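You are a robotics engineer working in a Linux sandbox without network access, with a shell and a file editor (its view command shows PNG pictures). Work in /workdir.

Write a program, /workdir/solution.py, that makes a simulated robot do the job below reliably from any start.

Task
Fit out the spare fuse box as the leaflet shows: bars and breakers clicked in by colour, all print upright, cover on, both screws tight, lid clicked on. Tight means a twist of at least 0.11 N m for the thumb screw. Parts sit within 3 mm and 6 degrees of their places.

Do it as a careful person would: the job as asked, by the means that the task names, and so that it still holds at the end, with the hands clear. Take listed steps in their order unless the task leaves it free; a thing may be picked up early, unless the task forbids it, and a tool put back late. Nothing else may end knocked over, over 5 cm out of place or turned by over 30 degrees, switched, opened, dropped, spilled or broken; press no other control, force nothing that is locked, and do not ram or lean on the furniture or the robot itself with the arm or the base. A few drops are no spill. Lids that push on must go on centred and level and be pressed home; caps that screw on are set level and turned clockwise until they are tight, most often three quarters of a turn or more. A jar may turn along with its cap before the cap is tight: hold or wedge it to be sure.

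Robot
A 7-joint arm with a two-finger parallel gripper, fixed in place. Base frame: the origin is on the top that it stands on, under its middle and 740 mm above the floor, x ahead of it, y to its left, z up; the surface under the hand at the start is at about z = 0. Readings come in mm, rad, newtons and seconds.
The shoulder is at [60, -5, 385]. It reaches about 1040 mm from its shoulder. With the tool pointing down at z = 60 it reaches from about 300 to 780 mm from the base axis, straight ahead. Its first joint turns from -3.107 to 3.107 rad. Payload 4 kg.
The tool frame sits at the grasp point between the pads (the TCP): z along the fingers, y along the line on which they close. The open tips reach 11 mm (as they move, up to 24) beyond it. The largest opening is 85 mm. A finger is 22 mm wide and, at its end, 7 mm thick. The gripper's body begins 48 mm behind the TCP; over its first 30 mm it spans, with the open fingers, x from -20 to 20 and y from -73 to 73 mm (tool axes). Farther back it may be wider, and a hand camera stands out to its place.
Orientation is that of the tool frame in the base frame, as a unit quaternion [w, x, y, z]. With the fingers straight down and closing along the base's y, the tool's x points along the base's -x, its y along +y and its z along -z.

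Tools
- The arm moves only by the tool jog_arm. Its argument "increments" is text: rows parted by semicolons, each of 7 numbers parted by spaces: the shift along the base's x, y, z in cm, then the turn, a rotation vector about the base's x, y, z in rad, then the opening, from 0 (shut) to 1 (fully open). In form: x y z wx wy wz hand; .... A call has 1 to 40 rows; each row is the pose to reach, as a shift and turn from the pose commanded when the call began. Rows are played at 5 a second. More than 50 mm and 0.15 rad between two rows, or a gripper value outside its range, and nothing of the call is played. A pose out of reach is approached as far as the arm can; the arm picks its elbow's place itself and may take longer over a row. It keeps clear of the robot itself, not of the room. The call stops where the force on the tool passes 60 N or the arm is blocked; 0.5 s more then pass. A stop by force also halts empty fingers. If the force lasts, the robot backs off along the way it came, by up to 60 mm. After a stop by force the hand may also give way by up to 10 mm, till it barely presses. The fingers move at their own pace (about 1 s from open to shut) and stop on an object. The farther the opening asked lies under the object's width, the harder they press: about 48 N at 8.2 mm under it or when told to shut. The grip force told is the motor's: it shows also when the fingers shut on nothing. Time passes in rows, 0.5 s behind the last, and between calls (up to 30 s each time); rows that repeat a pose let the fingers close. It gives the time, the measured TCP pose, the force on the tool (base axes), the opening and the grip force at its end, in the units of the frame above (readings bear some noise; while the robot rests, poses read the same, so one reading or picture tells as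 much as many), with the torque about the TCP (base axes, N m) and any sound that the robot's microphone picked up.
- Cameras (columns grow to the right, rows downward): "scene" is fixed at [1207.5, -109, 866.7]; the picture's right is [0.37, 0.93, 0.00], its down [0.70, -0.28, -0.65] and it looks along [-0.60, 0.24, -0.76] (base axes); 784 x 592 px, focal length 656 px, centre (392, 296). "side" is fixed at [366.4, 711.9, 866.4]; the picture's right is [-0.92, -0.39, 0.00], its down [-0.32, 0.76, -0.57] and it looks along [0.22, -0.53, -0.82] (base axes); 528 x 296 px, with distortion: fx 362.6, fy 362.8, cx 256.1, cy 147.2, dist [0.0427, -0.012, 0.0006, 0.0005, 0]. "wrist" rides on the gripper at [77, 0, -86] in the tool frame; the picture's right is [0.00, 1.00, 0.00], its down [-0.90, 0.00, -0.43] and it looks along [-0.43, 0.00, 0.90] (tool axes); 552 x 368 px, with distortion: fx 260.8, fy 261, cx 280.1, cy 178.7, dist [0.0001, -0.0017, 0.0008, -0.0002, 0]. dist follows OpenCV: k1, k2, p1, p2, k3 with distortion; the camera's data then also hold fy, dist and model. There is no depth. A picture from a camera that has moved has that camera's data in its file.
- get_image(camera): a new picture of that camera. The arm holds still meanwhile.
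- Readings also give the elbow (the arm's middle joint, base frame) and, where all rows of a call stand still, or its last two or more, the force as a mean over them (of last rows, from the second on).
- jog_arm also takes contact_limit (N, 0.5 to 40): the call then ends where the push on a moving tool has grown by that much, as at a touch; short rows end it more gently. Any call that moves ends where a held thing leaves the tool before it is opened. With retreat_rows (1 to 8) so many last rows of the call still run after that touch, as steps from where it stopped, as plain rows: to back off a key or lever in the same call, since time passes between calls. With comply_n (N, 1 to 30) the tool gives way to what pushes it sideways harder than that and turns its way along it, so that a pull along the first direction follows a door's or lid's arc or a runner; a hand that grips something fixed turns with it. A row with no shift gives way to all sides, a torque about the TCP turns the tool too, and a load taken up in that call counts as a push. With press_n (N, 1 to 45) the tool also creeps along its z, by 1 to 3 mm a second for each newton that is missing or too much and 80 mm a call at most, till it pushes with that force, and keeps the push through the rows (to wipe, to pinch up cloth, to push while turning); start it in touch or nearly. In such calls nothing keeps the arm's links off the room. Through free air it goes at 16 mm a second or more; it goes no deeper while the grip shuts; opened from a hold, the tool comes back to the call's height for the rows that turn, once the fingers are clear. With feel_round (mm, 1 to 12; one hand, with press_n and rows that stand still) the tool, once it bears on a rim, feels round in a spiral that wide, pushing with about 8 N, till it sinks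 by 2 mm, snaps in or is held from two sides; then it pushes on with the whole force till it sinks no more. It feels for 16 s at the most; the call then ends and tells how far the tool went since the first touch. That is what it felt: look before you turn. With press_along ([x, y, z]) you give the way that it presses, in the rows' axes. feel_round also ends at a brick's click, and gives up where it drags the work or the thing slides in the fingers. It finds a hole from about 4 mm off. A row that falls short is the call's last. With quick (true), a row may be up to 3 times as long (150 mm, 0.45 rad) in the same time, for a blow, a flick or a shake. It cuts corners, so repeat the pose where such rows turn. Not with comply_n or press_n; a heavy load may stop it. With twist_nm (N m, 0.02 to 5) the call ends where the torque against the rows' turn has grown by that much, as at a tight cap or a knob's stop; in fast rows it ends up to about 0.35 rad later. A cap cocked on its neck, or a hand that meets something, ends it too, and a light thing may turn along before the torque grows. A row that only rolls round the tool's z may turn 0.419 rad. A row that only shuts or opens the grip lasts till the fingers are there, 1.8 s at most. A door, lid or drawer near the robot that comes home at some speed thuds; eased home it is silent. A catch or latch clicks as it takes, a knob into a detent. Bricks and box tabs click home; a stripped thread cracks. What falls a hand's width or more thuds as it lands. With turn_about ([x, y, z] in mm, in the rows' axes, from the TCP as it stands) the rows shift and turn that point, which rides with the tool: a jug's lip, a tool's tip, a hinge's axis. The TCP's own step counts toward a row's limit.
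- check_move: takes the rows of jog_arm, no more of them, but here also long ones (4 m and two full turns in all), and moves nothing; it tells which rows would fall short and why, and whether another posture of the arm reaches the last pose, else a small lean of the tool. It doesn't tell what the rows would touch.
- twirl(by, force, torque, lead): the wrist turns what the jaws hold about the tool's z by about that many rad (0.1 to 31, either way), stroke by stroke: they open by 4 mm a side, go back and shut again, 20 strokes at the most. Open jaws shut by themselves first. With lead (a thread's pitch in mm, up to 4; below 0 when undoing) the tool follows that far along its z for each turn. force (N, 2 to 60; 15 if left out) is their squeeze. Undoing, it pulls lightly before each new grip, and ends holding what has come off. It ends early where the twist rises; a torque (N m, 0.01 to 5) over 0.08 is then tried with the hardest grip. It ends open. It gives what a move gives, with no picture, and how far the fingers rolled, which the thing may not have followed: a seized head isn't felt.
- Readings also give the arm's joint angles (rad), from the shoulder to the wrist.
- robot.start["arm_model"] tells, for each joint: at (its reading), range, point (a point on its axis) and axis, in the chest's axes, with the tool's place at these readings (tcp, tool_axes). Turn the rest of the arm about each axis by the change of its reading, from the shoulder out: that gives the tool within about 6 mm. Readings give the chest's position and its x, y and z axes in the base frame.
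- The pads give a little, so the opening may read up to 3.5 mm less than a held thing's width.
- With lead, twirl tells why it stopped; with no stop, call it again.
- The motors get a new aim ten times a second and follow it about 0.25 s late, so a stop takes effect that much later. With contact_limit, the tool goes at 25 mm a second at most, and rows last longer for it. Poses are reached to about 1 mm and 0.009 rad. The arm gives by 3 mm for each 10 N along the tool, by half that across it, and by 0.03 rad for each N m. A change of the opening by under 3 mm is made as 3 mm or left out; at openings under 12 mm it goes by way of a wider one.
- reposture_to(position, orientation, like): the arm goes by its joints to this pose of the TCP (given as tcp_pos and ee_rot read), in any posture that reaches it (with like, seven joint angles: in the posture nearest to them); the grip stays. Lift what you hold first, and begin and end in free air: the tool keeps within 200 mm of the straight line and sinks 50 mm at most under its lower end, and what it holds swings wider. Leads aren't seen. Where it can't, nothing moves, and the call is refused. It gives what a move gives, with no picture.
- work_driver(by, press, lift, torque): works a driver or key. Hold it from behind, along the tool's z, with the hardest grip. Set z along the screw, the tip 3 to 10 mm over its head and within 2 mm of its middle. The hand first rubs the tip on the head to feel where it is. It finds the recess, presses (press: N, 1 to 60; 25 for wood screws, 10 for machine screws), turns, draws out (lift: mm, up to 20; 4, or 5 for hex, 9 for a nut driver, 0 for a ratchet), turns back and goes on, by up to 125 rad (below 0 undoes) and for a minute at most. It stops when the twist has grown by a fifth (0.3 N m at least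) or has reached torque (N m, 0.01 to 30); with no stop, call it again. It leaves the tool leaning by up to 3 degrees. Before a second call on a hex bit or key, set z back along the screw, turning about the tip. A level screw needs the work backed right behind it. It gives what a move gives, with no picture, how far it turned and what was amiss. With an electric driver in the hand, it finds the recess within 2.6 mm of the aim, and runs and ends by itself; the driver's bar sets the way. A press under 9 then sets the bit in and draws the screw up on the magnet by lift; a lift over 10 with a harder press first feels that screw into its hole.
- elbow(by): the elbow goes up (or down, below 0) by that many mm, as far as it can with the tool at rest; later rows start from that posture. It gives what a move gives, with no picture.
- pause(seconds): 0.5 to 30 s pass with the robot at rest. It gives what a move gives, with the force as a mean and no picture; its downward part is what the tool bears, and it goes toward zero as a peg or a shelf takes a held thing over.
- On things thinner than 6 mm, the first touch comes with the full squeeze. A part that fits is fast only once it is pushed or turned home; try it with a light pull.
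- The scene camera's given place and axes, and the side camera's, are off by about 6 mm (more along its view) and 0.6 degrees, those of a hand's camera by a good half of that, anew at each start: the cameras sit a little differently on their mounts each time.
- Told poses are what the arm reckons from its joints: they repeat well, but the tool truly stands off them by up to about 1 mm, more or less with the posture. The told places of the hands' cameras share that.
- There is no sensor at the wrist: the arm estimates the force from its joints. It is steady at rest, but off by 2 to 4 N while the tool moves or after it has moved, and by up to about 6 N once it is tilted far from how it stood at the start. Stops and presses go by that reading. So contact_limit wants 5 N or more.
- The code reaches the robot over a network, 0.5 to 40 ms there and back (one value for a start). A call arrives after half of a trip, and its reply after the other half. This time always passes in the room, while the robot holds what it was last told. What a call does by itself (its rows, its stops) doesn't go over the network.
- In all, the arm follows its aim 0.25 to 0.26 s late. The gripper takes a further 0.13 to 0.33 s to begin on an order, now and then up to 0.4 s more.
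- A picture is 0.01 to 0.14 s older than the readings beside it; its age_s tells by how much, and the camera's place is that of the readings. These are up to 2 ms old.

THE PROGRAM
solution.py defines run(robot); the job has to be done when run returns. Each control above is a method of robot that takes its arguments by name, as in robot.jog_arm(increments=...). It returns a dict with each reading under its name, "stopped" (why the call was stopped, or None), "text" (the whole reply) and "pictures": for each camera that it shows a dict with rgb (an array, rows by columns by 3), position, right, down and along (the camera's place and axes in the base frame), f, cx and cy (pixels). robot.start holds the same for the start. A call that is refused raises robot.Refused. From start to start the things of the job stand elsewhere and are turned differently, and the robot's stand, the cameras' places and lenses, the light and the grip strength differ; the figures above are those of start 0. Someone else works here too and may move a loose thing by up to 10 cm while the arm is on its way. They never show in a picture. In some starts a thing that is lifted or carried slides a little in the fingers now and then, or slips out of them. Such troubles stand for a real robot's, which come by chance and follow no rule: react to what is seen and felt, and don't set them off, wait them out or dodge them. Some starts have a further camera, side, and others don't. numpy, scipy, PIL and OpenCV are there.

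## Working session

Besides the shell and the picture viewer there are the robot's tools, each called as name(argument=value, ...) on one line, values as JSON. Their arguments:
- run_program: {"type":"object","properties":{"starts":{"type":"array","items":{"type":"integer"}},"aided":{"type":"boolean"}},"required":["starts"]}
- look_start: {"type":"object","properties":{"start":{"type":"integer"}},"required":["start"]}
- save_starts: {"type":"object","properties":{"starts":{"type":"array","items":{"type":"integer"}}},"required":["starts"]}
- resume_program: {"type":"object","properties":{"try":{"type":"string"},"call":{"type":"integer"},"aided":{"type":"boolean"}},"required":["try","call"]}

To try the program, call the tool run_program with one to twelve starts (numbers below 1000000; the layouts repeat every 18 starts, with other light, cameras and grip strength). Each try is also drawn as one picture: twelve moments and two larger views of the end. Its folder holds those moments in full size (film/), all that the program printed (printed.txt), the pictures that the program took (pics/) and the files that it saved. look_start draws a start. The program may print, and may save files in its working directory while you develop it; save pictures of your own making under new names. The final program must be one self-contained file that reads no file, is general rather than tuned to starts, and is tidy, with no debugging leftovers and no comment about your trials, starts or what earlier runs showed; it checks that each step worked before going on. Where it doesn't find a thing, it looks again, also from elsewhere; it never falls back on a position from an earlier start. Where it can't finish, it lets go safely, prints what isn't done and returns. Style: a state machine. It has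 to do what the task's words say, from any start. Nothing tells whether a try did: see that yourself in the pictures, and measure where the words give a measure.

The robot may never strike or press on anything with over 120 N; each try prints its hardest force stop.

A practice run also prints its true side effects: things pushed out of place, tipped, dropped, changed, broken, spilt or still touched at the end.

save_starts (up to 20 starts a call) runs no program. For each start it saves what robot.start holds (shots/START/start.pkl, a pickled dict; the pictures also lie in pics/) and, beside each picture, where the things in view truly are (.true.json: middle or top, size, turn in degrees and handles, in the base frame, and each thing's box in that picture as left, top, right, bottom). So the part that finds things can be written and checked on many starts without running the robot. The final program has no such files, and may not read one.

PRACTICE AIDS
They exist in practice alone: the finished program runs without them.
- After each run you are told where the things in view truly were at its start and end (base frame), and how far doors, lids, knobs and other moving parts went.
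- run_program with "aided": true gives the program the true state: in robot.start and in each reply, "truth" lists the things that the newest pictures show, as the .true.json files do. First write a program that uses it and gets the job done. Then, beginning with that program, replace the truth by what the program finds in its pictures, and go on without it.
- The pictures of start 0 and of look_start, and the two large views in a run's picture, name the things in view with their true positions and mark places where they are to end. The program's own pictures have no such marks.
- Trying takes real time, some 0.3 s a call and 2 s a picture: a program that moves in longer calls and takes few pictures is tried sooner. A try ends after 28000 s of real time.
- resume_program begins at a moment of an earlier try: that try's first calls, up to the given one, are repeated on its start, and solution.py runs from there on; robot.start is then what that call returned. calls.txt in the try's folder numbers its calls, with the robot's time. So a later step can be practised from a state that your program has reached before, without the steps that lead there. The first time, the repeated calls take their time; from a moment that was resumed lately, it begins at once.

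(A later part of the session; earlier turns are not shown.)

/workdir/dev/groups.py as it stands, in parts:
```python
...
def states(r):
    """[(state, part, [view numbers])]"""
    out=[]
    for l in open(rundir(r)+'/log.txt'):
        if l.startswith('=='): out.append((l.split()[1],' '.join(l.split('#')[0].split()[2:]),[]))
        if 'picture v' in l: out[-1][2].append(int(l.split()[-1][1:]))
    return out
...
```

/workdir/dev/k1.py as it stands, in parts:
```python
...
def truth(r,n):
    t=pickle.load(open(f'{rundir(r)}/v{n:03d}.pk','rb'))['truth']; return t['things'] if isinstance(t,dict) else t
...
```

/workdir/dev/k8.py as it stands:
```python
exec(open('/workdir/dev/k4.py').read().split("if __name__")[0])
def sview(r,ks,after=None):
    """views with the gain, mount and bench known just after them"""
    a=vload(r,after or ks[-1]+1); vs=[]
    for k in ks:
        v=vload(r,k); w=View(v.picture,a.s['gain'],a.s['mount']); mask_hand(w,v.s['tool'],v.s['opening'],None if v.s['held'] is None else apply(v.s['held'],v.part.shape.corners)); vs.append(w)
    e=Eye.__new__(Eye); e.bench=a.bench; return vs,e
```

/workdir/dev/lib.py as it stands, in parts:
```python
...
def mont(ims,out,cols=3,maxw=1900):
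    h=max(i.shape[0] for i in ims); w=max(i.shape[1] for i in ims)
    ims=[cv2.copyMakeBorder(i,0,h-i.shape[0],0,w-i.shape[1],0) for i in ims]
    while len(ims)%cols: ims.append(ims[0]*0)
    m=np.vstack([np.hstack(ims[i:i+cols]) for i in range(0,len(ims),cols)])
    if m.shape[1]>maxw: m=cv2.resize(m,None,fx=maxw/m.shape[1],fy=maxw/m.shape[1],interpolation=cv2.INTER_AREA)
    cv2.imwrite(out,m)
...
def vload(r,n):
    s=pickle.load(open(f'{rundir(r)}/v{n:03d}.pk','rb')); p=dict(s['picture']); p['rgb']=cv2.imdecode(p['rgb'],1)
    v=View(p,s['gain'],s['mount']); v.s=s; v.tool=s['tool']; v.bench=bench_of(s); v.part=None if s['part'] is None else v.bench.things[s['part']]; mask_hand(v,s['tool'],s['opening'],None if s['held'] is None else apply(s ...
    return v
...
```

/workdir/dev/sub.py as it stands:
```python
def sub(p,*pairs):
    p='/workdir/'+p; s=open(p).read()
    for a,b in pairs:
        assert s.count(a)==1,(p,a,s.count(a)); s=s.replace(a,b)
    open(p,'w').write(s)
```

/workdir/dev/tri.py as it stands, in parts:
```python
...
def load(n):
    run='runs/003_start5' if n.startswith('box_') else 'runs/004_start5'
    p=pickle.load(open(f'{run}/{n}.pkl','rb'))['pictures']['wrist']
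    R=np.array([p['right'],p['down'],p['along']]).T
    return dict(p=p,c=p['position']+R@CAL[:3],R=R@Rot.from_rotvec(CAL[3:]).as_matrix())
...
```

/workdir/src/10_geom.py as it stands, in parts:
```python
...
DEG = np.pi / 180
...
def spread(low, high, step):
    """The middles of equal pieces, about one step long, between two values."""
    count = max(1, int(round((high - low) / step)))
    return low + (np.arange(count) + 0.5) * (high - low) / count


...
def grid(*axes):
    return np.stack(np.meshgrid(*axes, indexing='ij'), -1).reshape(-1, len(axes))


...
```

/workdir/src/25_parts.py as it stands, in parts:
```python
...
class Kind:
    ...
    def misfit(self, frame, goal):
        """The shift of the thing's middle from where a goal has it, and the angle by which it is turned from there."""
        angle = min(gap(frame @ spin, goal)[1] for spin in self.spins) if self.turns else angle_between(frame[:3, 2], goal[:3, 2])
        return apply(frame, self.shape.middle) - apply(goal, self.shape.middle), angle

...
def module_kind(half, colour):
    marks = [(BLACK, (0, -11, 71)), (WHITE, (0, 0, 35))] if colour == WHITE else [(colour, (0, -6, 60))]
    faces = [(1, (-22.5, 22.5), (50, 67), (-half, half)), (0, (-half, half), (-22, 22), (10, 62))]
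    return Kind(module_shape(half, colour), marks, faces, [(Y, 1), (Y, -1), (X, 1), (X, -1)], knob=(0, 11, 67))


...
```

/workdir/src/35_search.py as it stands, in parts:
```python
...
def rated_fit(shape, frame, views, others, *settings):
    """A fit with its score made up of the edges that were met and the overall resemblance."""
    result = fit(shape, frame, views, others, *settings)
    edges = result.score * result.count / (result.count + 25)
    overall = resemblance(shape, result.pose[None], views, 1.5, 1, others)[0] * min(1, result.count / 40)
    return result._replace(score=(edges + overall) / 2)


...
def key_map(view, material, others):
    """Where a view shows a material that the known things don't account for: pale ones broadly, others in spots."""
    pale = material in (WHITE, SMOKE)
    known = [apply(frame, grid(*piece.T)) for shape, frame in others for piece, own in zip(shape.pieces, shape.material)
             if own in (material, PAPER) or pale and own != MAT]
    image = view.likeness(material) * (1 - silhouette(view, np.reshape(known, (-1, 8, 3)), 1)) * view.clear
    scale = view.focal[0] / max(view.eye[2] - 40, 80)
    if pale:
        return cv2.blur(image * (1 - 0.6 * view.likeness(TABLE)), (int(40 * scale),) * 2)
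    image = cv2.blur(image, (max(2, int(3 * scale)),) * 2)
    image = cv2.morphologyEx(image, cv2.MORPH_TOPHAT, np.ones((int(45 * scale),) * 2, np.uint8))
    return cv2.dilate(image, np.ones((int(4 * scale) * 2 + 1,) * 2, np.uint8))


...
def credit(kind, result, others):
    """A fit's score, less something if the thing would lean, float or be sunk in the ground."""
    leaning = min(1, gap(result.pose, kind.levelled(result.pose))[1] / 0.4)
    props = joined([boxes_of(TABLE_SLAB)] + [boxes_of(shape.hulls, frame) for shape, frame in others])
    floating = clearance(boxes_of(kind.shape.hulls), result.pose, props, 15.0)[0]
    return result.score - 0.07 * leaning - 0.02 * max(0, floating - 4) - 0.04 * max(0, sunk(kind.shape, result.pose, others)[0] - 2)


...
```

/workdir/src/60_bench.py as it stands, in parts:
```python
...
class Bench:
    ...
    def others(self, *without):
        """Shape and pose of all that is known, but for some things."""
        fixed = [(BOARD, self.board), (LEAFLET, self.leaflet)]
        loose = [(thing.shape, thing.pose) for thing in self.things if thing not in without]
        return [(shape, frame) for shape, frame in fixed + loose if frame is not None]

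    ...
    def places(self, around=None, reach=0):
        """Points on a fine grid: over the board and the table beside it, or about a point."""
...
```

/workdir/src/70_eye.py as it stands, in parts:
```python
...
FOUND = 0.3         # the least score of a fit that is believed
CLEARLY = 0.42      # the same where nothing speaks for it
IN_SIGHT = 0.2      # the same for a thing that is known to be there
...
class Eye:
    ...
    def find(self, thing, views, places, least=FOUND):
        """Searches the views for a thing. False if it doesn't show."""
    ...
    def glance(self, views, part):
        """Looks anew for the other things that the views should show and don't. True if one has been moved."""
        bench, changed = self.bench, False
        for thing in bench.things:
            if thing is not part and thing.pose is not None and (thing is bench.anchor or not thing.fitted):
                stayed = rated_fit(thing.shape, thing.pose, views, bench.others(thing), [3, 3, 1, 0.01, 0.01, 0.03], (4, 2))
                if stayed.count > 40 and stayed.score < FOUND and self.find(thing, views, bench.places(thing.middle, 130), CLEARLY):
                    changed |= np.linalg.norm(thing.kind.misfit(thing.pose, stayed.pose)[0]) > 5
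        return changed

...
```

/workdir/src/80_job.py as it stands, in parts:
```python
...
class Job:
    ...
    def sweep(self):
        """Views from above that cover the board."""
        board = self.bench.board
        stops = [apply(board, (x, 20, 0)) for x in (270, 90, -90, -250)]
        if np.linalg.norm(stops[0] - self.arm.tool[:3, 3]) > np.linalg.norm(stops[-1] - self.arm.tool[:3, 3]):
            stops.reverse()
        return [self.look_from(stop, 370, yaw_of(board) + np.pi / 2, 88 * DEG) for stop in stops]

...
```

```bash
cd /workdir; export OMP_NUM_THREADS=1 OPENBLAS_NUM_THREADS=1; cat dev/groups.py; (time python3 dev/k9.py 027_start11 027_start12 027_start13 027_start15 > /tmp/a.txt 2>&1) 2>&1 | grep real & python3 dev/k9.py 027_start16 027_start5 027_start7 027_start8 > /tmp/b.txt 2>&1; wait; cat /tmp/a.txt /tmp/b.txt; grep "find " runs/027_start11/log.txt | grep -i yellow | head -20 | cut -c1-150
```

```text
exec(open('/workdir/dev/k1.py').read().split("if __name__")[0])
import re
TN={'fuse box':'spare','cover':'fuse box cover','blue bar':'blue neu','green bar':'green ear','main switch':'wide','green breaker':'six','red breaker':'ten','blue breaker':'twenty amp','yellow breaker':'twenty-five','purple breaker':'thirty','left screw':'thumb','right screw':'thumb','lid':'smoked'}
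def states(r):
    """[(state, part, [view numbers])]"""
    out=[]
    for l in open(rundir(r)+'/log.txt'):
        if l.startswith('=='): out.append((l.split()[1],' '.join(l.split('#')[0].split()[2:]),[]))
        if 'picture v' in l: out[-1][2].append(int(l.split()[-1][1:]))
    return out
def tr(r,n,name,near):
    c=[x for x in truth(r,n) if x['name'].startswith(TN[name])]
    return min(c,key=lambda x:np.linalg.norm(x['centre']-near)) if c else None
def picks(r):
    s=states(r)
    return [(a[1],a[2][-2:],c[2]) for a,b,c,d in zip(s,s[1:],s[2:],s[3:]) if (a[0],c[0],d[0])==('locate','approach','grasp')]
real	2m20.580s
027_start11 left screw d1 c0.58 n564 | right screw d11 c0.50 n127 [236.  78.  18.]
027_start12 left screw d2 c0.64 n402 | right screw NONE
027_start13 left screw d2 c0.68 n697 | right screw d14 c0.51 n326 [344. 190.  41.]
027_start15 left screw d2 c0.73 n296 | right screw d9 c0.42 n476 [342. 158.  27.]
027_start16 left screw d1 c0.64 n404 | right screw d1 c0.48 n715
027_start5 left screw d1 c0.65 n353 | right screw d1 c0.63 n244
027_start7 left screw d1 c0.70 n392 | right screw d2 c0.60 n676
027_start8 left screw d1 c0.63 n446 | right screw d0 c0.56 n458
   find yellow breaker True [368.5 221.3  10.3] rpy [  0.   -0.  134.7]  (2.5s)
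   find yellow breaker True [300.9  89.7  30.7] rpy [-149.1   74.8   -7.8] moved [ -67.58 -131.61   20.41] 103.0deg (0.8s)
   find yellow breaker False [300.9  89.7  30.7] rpy [-149.1   74.8   -7.8] moved [0. 0. 0.] 0.0deg (1.0s)
   find yellow breaker True [368.4 221.7  10.1] rpy [  0.   -0.  134.9] moved [ 67.43 131.98 -20.54] 103.0deg (1.7s)
   find yellow breaker True [368.5 221.7  10.1] rpy [  0.   -0.  134.9] moved [ 0.12 -0.02 -0.05] 0.1deg (1.8s)
   find yellow breaker True [368.4 221.4  10.1] rpy [  0.   -0.  134.9] moved [-0.12 -0.23  0.04] 0.1deg (1.5s)
   find yellow breaker True [368.6 221.5  10. ] rpy [  0.  -0. 135.] moved [ 0.2   0.07 -0.09] 0.0deg (2.0s)
   find yellow breaker True [368.3 221.4  10.1] rpy [  0.   -0.  134.8] moved [-0.25 -0.05  0.07] 0.2deg (1.4s)
   find yellow breaker True [368.4 221.5  10. ] rpy [  0.   -0.  135.2] moved [ 0.11  0.01 -0.05] 0.4deg (1.5s)
   find yellow breaker True [368.4 221.7  10.2] rpy [  0.  -0. 135.] moved [-0.    0.26  0.2 ] 0.2deg (1.5s)
   find yellow breaker True [368.3 221.6  10.2] rpy [  0.   -0.  135.2] moved [-0.12 -0.16 -0.09] 0.2deg (1.6s)
   find yellow breaker True [368.4 221.6  10.2] rpy [  0.   -0.  135.1] moved [ 0.05 -0.    0.01] 0.1deg (1.5s)
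   find yellow breaker True [368.4 221.3  10.3] rpy [  0.   -0.  134.9] moved [ 0.03 -0.24  0.1 ] 0.1deg (1.9s)
```

```bash
cd /workdir; grep -n -B8 -A3 "find yellow breaker True \[300.9" runs/027_start11/log.txt | cut -c1-170; echo; for r in runs/027*; do echo $r; grep -B7 "glance True" $r/log.txt | grep "find .* True.*moved" | cut -c1-170;  done
```

```text
56-   #23 t=64 elbowx1 by=21.174537298833798 -> [637.5 112.4  95.8] F[-1.5 -0.1  1. ] w85.1  
57-   #24 t=66 jog_ax7  -> [667.7  88.8 100.1] F[-0.9  1.2  0.5] w85.1  
58-   #25 picture v011
59-   refit blue bar x2 0.74 n344 moved [ 0.05 -0.29 -0.36] 0.3deg (0.1s)
60-   refit blue bar x2 0.74 n344 moved [ 0.04 -0.29 -0.37] 0.2deg (0.1s)
61-   find blue bar True [666.9  83.7  15.9] rpy [  90.     0.  -129.7] moved [ 0.04 -0.29 -0.37] 0.2deg (1.1s)
62-   refit yellow breaker x2 0.20 n72 moved [-2.97  2.22 -0.24] 0.8deg (0.1s)
63-   refit yellow breaker x2 0.40 n185 moved [ -67.58 -131.61   20.41] 103.0deg (0.1s)
64:   find yellow breaker True [300.9  89.7  30.7] rpy [-149.1   74.8   -7.8] moved [ -67.58 -131.61   20.41] 103.0deg (0.8s)
65-   glance True (1.1s)
66-== reach blue bar #25 t=66 real=184
67-   plan final=False w=56.0 tool [ 0.  18.6 21.1] rpy [180. -60. -90.] lean 30>60 goal [713.1  44.9  10. ] rpy [-0.  -0.  22.5] (1.6s)

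runs/027_start11
   find blue bar True [666.9  83.7  15.9] rpy [  90.     0.  -129.7] moved [ 0.04 -0.29 -0.37] 0.2deg (1.1s)
   find yellow breaker True [300.9  89.7  30.7] rpy [-149.1   74.8   -7.8] moved [ -67.58 -131.61   20.41] 103.0deg (0.8s)
   find main switch True [303.8 400.9  28. ] rpy [118.5 -90.    7.9] moved [0.31 0.18 0.12] 0.5deg (2.7s)
   find right screw True [ 65.4 200.9  39.6] rpy [-165.2  -26.3   12.6] moved [-50.76  39.73  30.32] 83.5deg (0.6s)
   find main switch True [303.7 400.7  27.8] rpy [-18.3 -90.  144.5] moved [ 0.32 -0.29  0.09] 0.1deg (2.1s)
   find left screw True [146.  110.1  35.5] rpy [-151.5   -2.2  -41.2] moved [ 25.44 -45.62  17.54] 178.4deg (0.5s)
   find main switch True [303.5 400.7  27.7] rpy [101.2 -90.   25.2] moved [ 0.08 -0.3  -0.02] 0.5deg (2.1s)
   find left screw True [ 42.1 202.8  31.7] rpy [152.7  10.8 153.2] moved [-83.89  45.14   8.74] 86.2deg (0.5s)
   find right screw True [102.5 127.6  34.3] rpy [-151.6   11.3  -42.4] moved [ 25.88 -33.62  26.42] 96.2deg (0.5s)
   find main switch True [303.4 400.7  27.7] rpy [160.9 -90.  -34.5] moved [ 0.2  -0.12 -0.08] 0.3deg (2.2s)
   find left screw True [114.8 134.2  40.8] rpy [-165.2  -27.4   39.9] moved [  7.99 -24.86  21.2 ] 79.1deg (0.5s)
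   find main switch True [303.5 400.8  27.6] rpy [ 88.7 -90.   37.7] moved [ 0.03 -0.14 -0.25] 0.6deg (2.3s)
   find left screw True [ 79.1 150.2  32.5] rpy [-174.7  -30.1   10. ] moved [-35.54  -7.86   9.13] 94.9deg (0.6s)
   find main switch True [303.6 400.7  27.8] rpy [134.  -90.   -7.7] moved [ 0.34 -0.34 -0.07] 0.5deg (2.7s)
   find left screw True [143.5 105.3  32.6] rpy [153.9  16.3 165. ] moved [ 21.93 -55.66  22.16] 175.2deg (0.7s)
   find main switch True [303.6 400.7  27.5] rpy [ 92.4 -90.   33.9] moved [ 0.37  0.07 -0.33] 0.3deg (2.7s)
   find left screw True [116.  129.5  37. ] rpy [149.4   4.1 164.9] moved [  2.89 -30.62  31.11] 73.5deg (0.8s)
runs/027_start12
   find red breaker True [416.7 174.9   9.7] rpy [  0.   -0.  134.7] moved [-0.33  3.9  -0.25] 12.6deg (0.7s)
   find left screw True [71.6 45.6 45.5] rpy [-102.2   24.7   10.4] moved [ -29.42 -170.32   28.24] 172.5deg (0.6s)
   find left screw True [105.7   6.8  76.3] rpy [-164.4   -2.   -76. ] moved [ 34.11 -38.75  30.77] 94.8deg (0.6s)
   find red breaker True [439.  198.5  49.8] rpy [ 90.1   6.1 -40.4] moved [22.33 23.69 40.03] 179.2deg (1.2s)
   find main switch True [501.9 255.8   9.8] rpy [-0.   0.  44.6] moved [-0.02  0.17 -0.24] 0.0deg (2.2s)
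   find red breaker True [416.5 174.5   9.8] rpy [ -0.    0.  135.3] moved [-22.48 -24.05 -39.99] 178.7deg (0.9s)
runs/027_start13
runs/027_start15
   find main switch True [525.  350.9  28.1] rpy [ 92.2 -90.  -22.4] moved [-0.84 -0.25  0.54] 0.2deg (2.7s)
   find left screw True [274.9 170.4  35.9] rpy [147.6   5.6 143.3] moved [ 2.61 17.5  26.97] 98.0deg (0.8s)
   find right screw True [325.2 170.2  22.5] rpy [-133.1   80.6 -172.5] moved [-17.09   9.88 -18.82] 129.5deg (0.7s)
   find green breaker True [386.8 314.8 127.1] rpy [ 119.4   -6.9 -115.6] moved [ 66.9  -27.39 117.55] 151.2deg (0.7s)
   find left screw True [271.4 152.1   9.7] rpy [  90.    76.1 -134.8] moved [ -3.49 -18.26 -26.22] 141.0deg (1.1s)
   find main switch True [456.2 231.    9.6] rpy [ -0.    0.  -46.2] moved [-0.05 -0.91 -0.36] 1.1deg (2.2s)
   find green breaker True [320.3 341.3   9.6] rpy [ -0.    0.  134.5] moved [ -66.46   26.49 -117.48] 151.4deg (1.4s)
runs/027_start16
   find green breaker True [323.6 299.4  61.9] rpy [  97.2  -13.9 -104.7] moved [ 3.19 27.8  51.81] 151.2deg (0.6s)
   find right screw True [175.1  60.5  51.5] rpy [-165.8    6.8  -78.1] moved [ 35.42 -98.47  28.66] 92.2deg (0.6s)
   find main switch True [213.9 329.7  21.7] rpy [-31.5  78.3 -45.2] moved [-0.08 -0.01  0.38] 179.9deg (2.4s)
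   find green breaker True [320.3 271.4   9.9] rpy [  0.    0.  135.1] moved [ -3.31 -28.03 -52.06] 151.2deg (1.1s)
   find red breaker True [415.9 176.   10. ] rpy [  0.   -0.  135.1] moved [ 0.06  0.04 -0.07] 0.2deg (1.3s)
   find right screw True [116.8 159.4  79.8] rpy [90.   8.2 -0.5] moved [-58.32  98.88  28.32] 131.0deg (0.9s)
   find left screw True [297.1 120.3  20.1] rpy [-90.1  83.9  61. ] moved [0.84 0.1  0.79] 20.7deg (1.6s)
   find right screw True [99.5 51.8 21.1] rpy [ 0.  -0.  41.9] moved [ -17.33 -107.59  -58.73] 100.5deg (1.5s)
runs/027_start5
   find blue bar True [731.   99.5  10.2] rpy [   0.     0.  -134.9] moved [0.17 0.09 0.19] 179.8deg (1.0s)
   find red breaker True [461.6 173.5  70.6] rpy [131.5  -2.9 -94.1] moved [-25.01  -3.13  60.44] 162.9deg (0.7s)
   find main switch True [562.3 259.    9.6] rpy [  0.    0.  135.1] moved [ 0.38 -0.2  -0.33] 0.2deg (2.5s)
   find red breaker True [486.7 176.1   9.7] rpy [ -0.    0.  135.2] moved [ 25.13   2.61 -60.89] 162.7deg (1.2s)
runs/027_start7
   find main switch True [474.3 284.4  28. ] rpy [115.  -90.   19.7] moved [ 0.18 -0.36  0.29] 0.0deg (2.8s)
   find left screw True [323.9  97.9  61.6] rpy [167.  -32.   46.1] moved [ 15.98 -58.28  49.55] 167.8deg (1.0s)
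   find red breaker True [361.  170.3  70.5] rpy [-169.9  -62.3 -130.9] moved [-54.44  -5.85  60.71] 129.2deg (0.7s)
   find right screw True [ 726.5 -440.4   72.8] rpy [ 90.  -27.2 103.2] moved [ 32.89 -24.06  57.74] 29.4deg (0.6s)
   find left screw True [392.3 188.9  21.8] rpy [-90.8  84.1  -8.5] moved [ 68.43  91.04 -39.86] 164.1deg (0.8s)
   find main switch True [483.9 241.7   9.9] rpy [-0.   0.1 22. ] moved [ 1.15  1.16 -0.11] 0.2deg (2.3s)
   find red breaker True [415.2 175.8  10.1] rpy [ -0.    0.  135.3] moved [ 54.23   5.47 -60.44] 129.3deg (1.0s)
   find left screw True [307.3 155.7  12.4] rpy [ 0.  -0.  22.2] moved [-85.01 -33.22  -9.34] 102.0deg (0.9s)
   find right screw True [ 860.9 -481.9  105.5] rpy [-90.   48.5 127.7] moved [134.38 -41.43  32.68] 175.5deg (0.6s)
runs/027_start8
   find right screw True [176.9 189.6  77.1] rpy [   0.     0.  -128.3] moved [ 36.63 -66.05  40.45] 108.5deg (0.5s)
   find green breaker True [321.  271.7   9.7] rpy [ -0.   -0.  135.2] moved [ 0.38  0.21 -0.32] 0.0deg (1.4s)
   find right screw True [ 69.5 132.9  80.7] rpy [-164.7  -11.2  -53.6] moved [-107.39  -56.7     3.57] 161.2deg (1.0s)
   find left screw True [274.9 111.3  10.3] rpy [90.4 87.9 26.5] moved [ 0.04 -1.06 -0.24] 13.8deg (1.4s)
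   find right screw True [99.2 43.9 20. ] rpy [ -0.   -0.  -80.9] moved [ 29.77 -89.   -60.71] 162.6deg (1.2s)
```

```bash
cd /workdir; export OMP_NUM_THREADS=1 OPENBLAS_NUM_THREADS=1; cat dev/k1.py | head -20; cat > dev/g1.py <<'E'
exec(open('/workdir/dev/k8.py').read())
# replay of glance on the logged views; reports changes against the truth
def alltruth(r,k):
    T={}
    for j in range(1,k+1):
        now=truth(r,j)
        for nm in {x['name'] for x in now}: T[nm]=[x for x in now if x['name']==nm]+[x for x in T.get(nm,[]) if nm.startswith('thumb') and sum(y['name']==nm for y in now)<2 and all(np.linalg.norm(np.array(x['centre'])-y['centre'])>5 for y in now if y['name']==nm and 'centre' in y)][:1]
    return sum(T.values(),[])
def err(t,T): return min([np.linalg.norm(t.middle-x['centre']) for x in T if 'centre' in x and x['name'].startswith(TN.get(t.name,'###'))]+[999])
for r in sys.argv[1:]:
    n=0
    for st,name,ks in states(r):
        if st not in('locate','set_down','recover') or not ks or len(ks)>3: continue
        vs=[vload(r,k) for k in ks]; e=Eye.__new__(Eye); e.bench=b=vs[-1].bench; b.box.fitted=True; T=alltruth(r,ks[-1])
        old={t.name:(t.pose,err(t,T)) for t in b.things if t.pose is not None}
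        e.glance(vs,vs[-1].part); n+=1
        for t in b.things:
            if t.name in old and np.linalg.norm(t.kind.misfit(t.pose,old[t.name][0])[0])>5:
                o=b.others(t); q=rated_fit(t.shape,t.pose,vs,o,[.1]*3+[.001]*3,(2,)); p=rated_fit(t.shape,old[t.name][0],vs,o,[3, 3, 1, 0.01, 0.01, 0.03], (4, 2))
                print(r[4:],ks,st,t.name,f'err {old[t.name][1]:.0f}>{err(t,T):.0f} old {p.score:.2f} n{p.count:.0f} new c{credit(t.kind,q,o):.2f} n{q.count:.0f} dist {np.linalg.norm(t.middle-vs[-1].eye):.0f}',flush=True)
    print(r,n,'glances',flush=True)
E
timeout 560 python3 dev/g1.py 027_start12 027_start13 027_start15 027_start11 > /tmp/a.txt 2>&1 & timeout 560 python3 dev/g1.py 027_start16 027_start5 027_start7 027_start8 > /tmp/b.txt 2>&1; wait; cat /tmp/a.txt /tmp/b.txt
```

```text
exec(open('/workdir/dev/lib.py').read())
KINDS={'box':BOX,'cover':COVER,'green':BREAKERS[GREEN],'red':BREAKERS[RED],'blue':BREAKERS[BLUE],'yellow':BREAKERS[YELLOW],'purple':BREAKERS[PURPLE]}
def truth(r,n):
    t=pickle.load(open(f'{rundir(r)}/v{n:03d}.pk','rb'))['truth']; return t['things'] if isinstance(t,dict) else t
def true_mount(r,ns):
    vs=[vload(r,n) for n in ns]; mount=vs[-1].told; mount=inverse(vs[-1].told)@vs[-1].frame
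    items=[]
    for v,n in zip(vs,ns):
        for x in truth(r,n):
            k=KINDS.get(NAMES.get(x['name']))
            if k and not x['tilt'] and x['foot_top_z'][0]<11: items.append((v,k.shape,shift(*x['centre'][:2],10)@turn(Z,x['yaw']*DEG)))
    for reach in (6,3,2):
        for v in vs: v.frame=v.told@mount
        os_=[(Outline(s,T,v,[o for o in v.bench.others() if o[0] is not s],reach+1),T) for v,s,T in items]
        for width in np.array([.7,.5,.35,.35])*reach:
            A=np.eye(6)*1e-6; b=np.zeros(6)
            for o,T in os_:
                if not len(o.points): continue
                c=o.view.told@mount; m,w=o.misses(T,width,c); S=-o.slopes(T,c[:3,3],c)@np.kron(np.eye(2),c[:3,:3]); A+=(S.T*w)@S; b+=(S.T*w)@m
            s=1.3*np.linalg.solve(A,b); mount=mount@pose(rotation(s[3:]),s[:3])
start12 [85, 86] locate red breaker err 5>1 old 0.03 n296 new c0.54 n392 dist 245
027_start12 34 glances
027_start13 23 glances
start15 [42, 43] locate left screw err 2>59 old 0.22 n150 new c0.44 n78 dist 360
start15 [42, 43] locate right screw err 9>2 old 0.26 n193 new c0.53 n205 dist 327
start15 [64, 65] locate green breaker err 72>1 old 0.09 n272 new c0.50 n359 dist 367
027_start15 27 glances
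start11 [66, 67] locate left screw err 152>8 old 0.17 n120 new c0.45 n137 dist 414
start11 [90, 91] locate left screw err 155>17 old 0.20 n130 new c0.47 n106 dist 403
027_start11 17 glances
start16 [45, 46] locate green breaker err 50>1 old -0.06 n329 new c0.49 n349 dist 261
027_start16 21 glances
start5 [42, 43] locate red breaker err 54>1 old -0.04 n350 new c0.58 n398 dist 245
027_start5 16 glances
start7 [71] set_down red breaker err 1>87 old 0.19 n74 new c0.45 n108 dist 348
start7 [72, 73, 74] recover red breaker err 79>2 old -0.03 n206 new c0.43 n357 dist 340
start7 [76, 77] locate red breaker err 79>1 old 0.03 n247 new c0.52 n320 dist 249
start7 [76, 77] locate left screw err 88>14 old -0.08 n301 new c0.47 n278 dist 303
027_start7 32 glances
027_start8 32 glances
```

```bash
cd /workdir; export OMP_NUM_THREADS=1 OPENBLAS_NUM_THREADS=1; cat > dev/g2.py <<'E'
exec(open('/workdir/dev/k8.py').read())
ims=[]
for r in sys.argv[1:]:
    ks=[s[2] for s in states(r) if s[0]=='survey'][0]; vs,e=sview(r,ks); b=e.bench
    for t in b.screws: t.pose=None
    for v in vs[2:4] if os.environ.get('A') is None else vs[:2]:
        m=key_map(v,BLACK,b.others()); ims+=[raw(v,1.0),np.ascontiguousarray(np.dstack([(255*m).astype(np.uint8)]*3)[::-1,::-1])]
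mont(ims,'/workdir/v/o.png',4,2000)
E
python3 dev/g2.py 026_start6 027_start12 027_start13 027_start15; python3 - <<'E'
import json,glob
for n in range(18):
    S={}
    for f in glob.glob(f'/workdir/shots/{n}/pics/*.true.json'):
        t=json.load(open(f)); t=t['things'] if isinstance(t,dict) else t
        for x in t:
            if x['name'].startswith('thumb'): S[tuple(round(v) for v in x['centre'])]=x.get('tilt')
    print(n,S)
E
```

```text
0 {(289, 178, 20): 90, (308, 226, 27): 0}
1 {(404, 96, 20): 90, (276, 114, 10): 90}
2 {}
3 {(441, 4, 20): 90, (300, -27, 10): 90}
4 {(339, 54, 27): 0, (262, 42, 10): 90}
5 {(331, 75, 10): 90, (379, 156, 27): 0}
6 {(371, 53, 20): 90}
7 {(411, 115, 20): 90, (308, 156, 27): 0}
8 {(321, 101, 20): 90, (281, 98, 10): 90}
9 {(430, 101, 20): 90, (332, 95, 10): 90}
10 {(393, 26, 20): 90, (307, 43, 10): 90}
11 {(353, 87, 20): 90, (235, 70, 10): 90}
12 {(339, 125, 27): 0, (308, 156, 27): 0}
13 {(444, 137, 20): 90, (344, 191, 27): 0}
14 {(269, 90, 10): 90, (308, 156, 27): 0}
15 {(337, 160, 20): 90, (263, 163, 10): 90}
16 {(373, 105, 20): 90, (285, 129, 20): 90}
17 {(351, -6, 20): 90, (319, 4, 12): 97}
```

View /workdir/v/o.png

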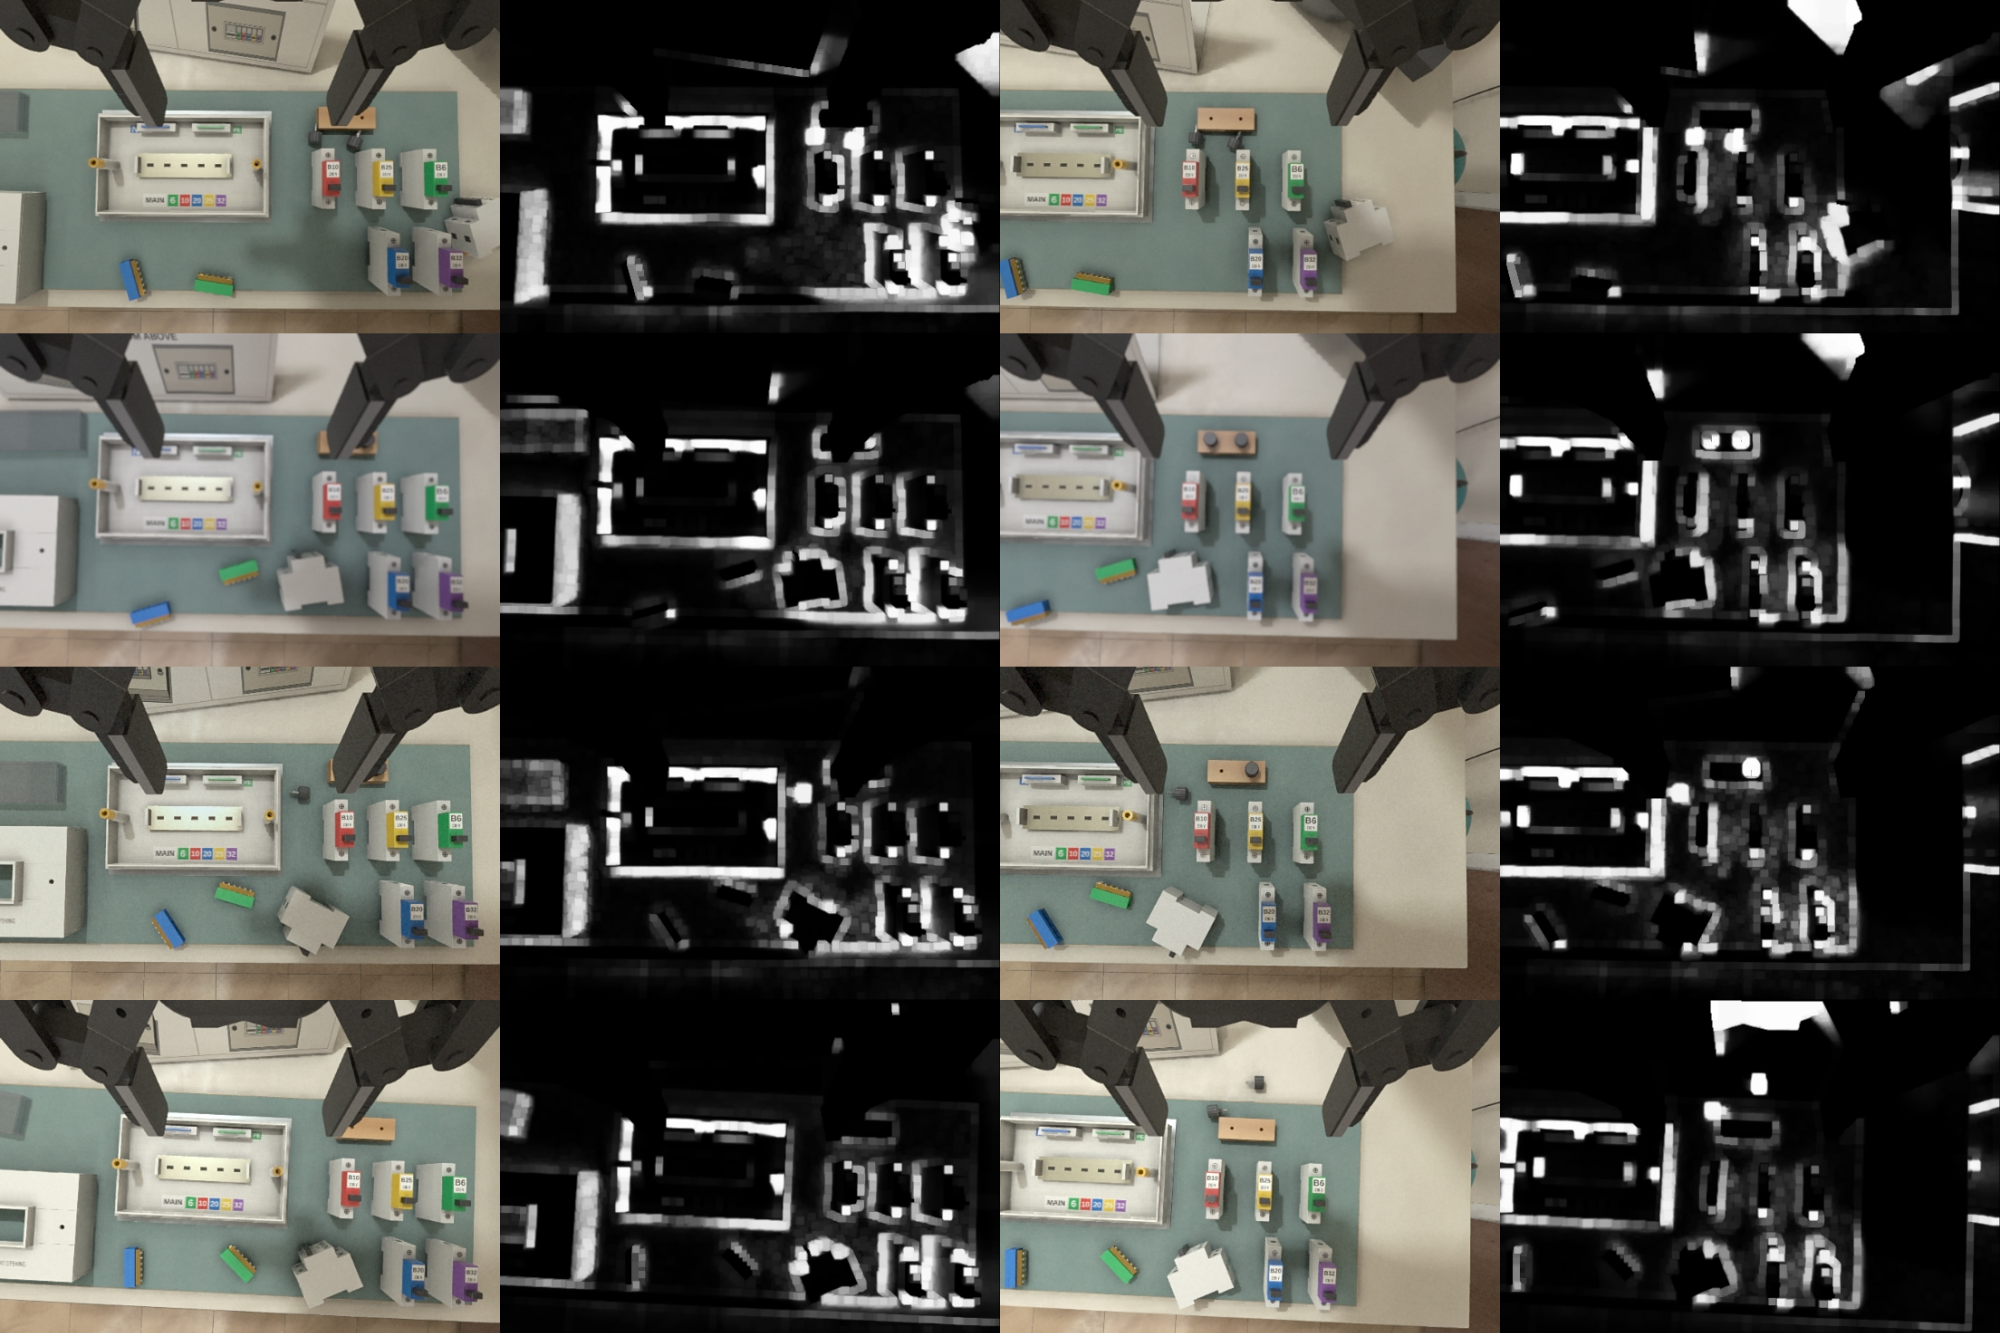

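```bash
cd /workdir; export OMP_NUM_THREADS=1 OPENBLAS_NUM_THREADS=1; cat > /tmp/e.py <<'E'
exec(open('/workdir/dev/sub.py').read())
sub('src/35_search.py',
('''    image = cv2.morphologyEx(image, cv2.MORPH_TOPHAT, np.ones((int(45 * scale),) * 2, np.uint8))
''','''    size = int(22 * scale) * 2 + 1
    offsets = grid(*[np.arange(size) - size // 2] * 2)
    strips = [np.abs(offsets @ (np.cos(angle), np.sin(angle))) < 0.6 for angle in spread(0, np.pi, 15 * DEG)]
    patterns = strips if material == BLACK else [np.ones(size * size)]      # shadows come in strips
    image = image - np.max([cv2.morphologyEx(image, cv2.MORPH_OPEN, pattern.reshape(size, size).astype(np.uint8))
                            for pattern in patterns], 0)
'''))
sub('src/25_parts.py',
('''(0, (-half, half), (-22, 22), (10, 62))]
''','''(0, (-half, half), (-22, 22), (10, 62)),
             (2, (6, 67), (-half, half), (-5, 17)), (2, (0, 50), (-half, half), (24, 40)), (2, (0, 50), (-half, half), (-40, -24))]
'''))
sub('src/70_eye.py',
('''                if stayed.count > 40 and stayed.score < FOUND and self.find(thing, views, bench.places(thing.middle, 130), CLEARLY):
''','''                if stayed.count > 160 and stayed.score < IN_SIGHT and self.find(thing, views, bench.places(thing.middle, 130), CLEARLY):
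'''))
sub('src/80_job.py',("(x, 20, 0)) for x in (270","(x, 40, 0)) for x in (270"))
E
python3 /tmp/e.py; python3 dev/g2.py 026_start6 027_start12 027_start13 027_start15; ONLY='screw' python3 dev/k9.py 026_start6 026_start0 026_start3 026_start4 026_start10 026_start14 > /tmp/a.txt 2>&1 & ONLY='screw'  python3 dev/k9.py 027_start11 027_start12 027_start13 027_start15 027_start16 027_start5 027_start7 027_start8 > /tmp/b.txt 2>&1; wait; cat /tmp/a.txt /tmp/b.txt
```

```text
026_start6 left screw NONE | right screw d1 c0.53 n695
026_start0 left screw d3 c0.56 n520 | right screw d1 c0.54 n360
026_start3 left screw d3 c0.55 n716 | right screw d3 c0.63 n238
026_start4 left screw d1 c0.67 n524 | right screw d1 c0.64 n317
026_start10 left screw d1 c0.60 n233 | right screw d1 c0.51 n476
026_start14 left screw d1 c0.66 n393 | right screw d16 c0.49 n348 [309. 155.  43.]
027_start11 left screw d1 c0.58 n564 | right screw d9 c0.55 n90 [235.  77.  16.]
027_start12 left screw d15 c0.52 n370 [310. 155.  42.] | right screw NONE
027_start13 left screw d2 c0.68 n696 | right screw d2 c0.63 n297
027_start15 left screw d2 c0.72 n298 | right screw NONE
027_start16 left screw d1 c0.66 n404 | right screw d1 c0.52 n716
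027_start5 left screw d14 c0.59 n231 [323.  87.   9.] | right screw d1 c0.64 n354
027_start7 left screw d1 c0.69 n392 | right screw d2 c0.60 n674
027_start8 left screw d1 c0.61 n452 | right screw d0 c0.56 n460
```

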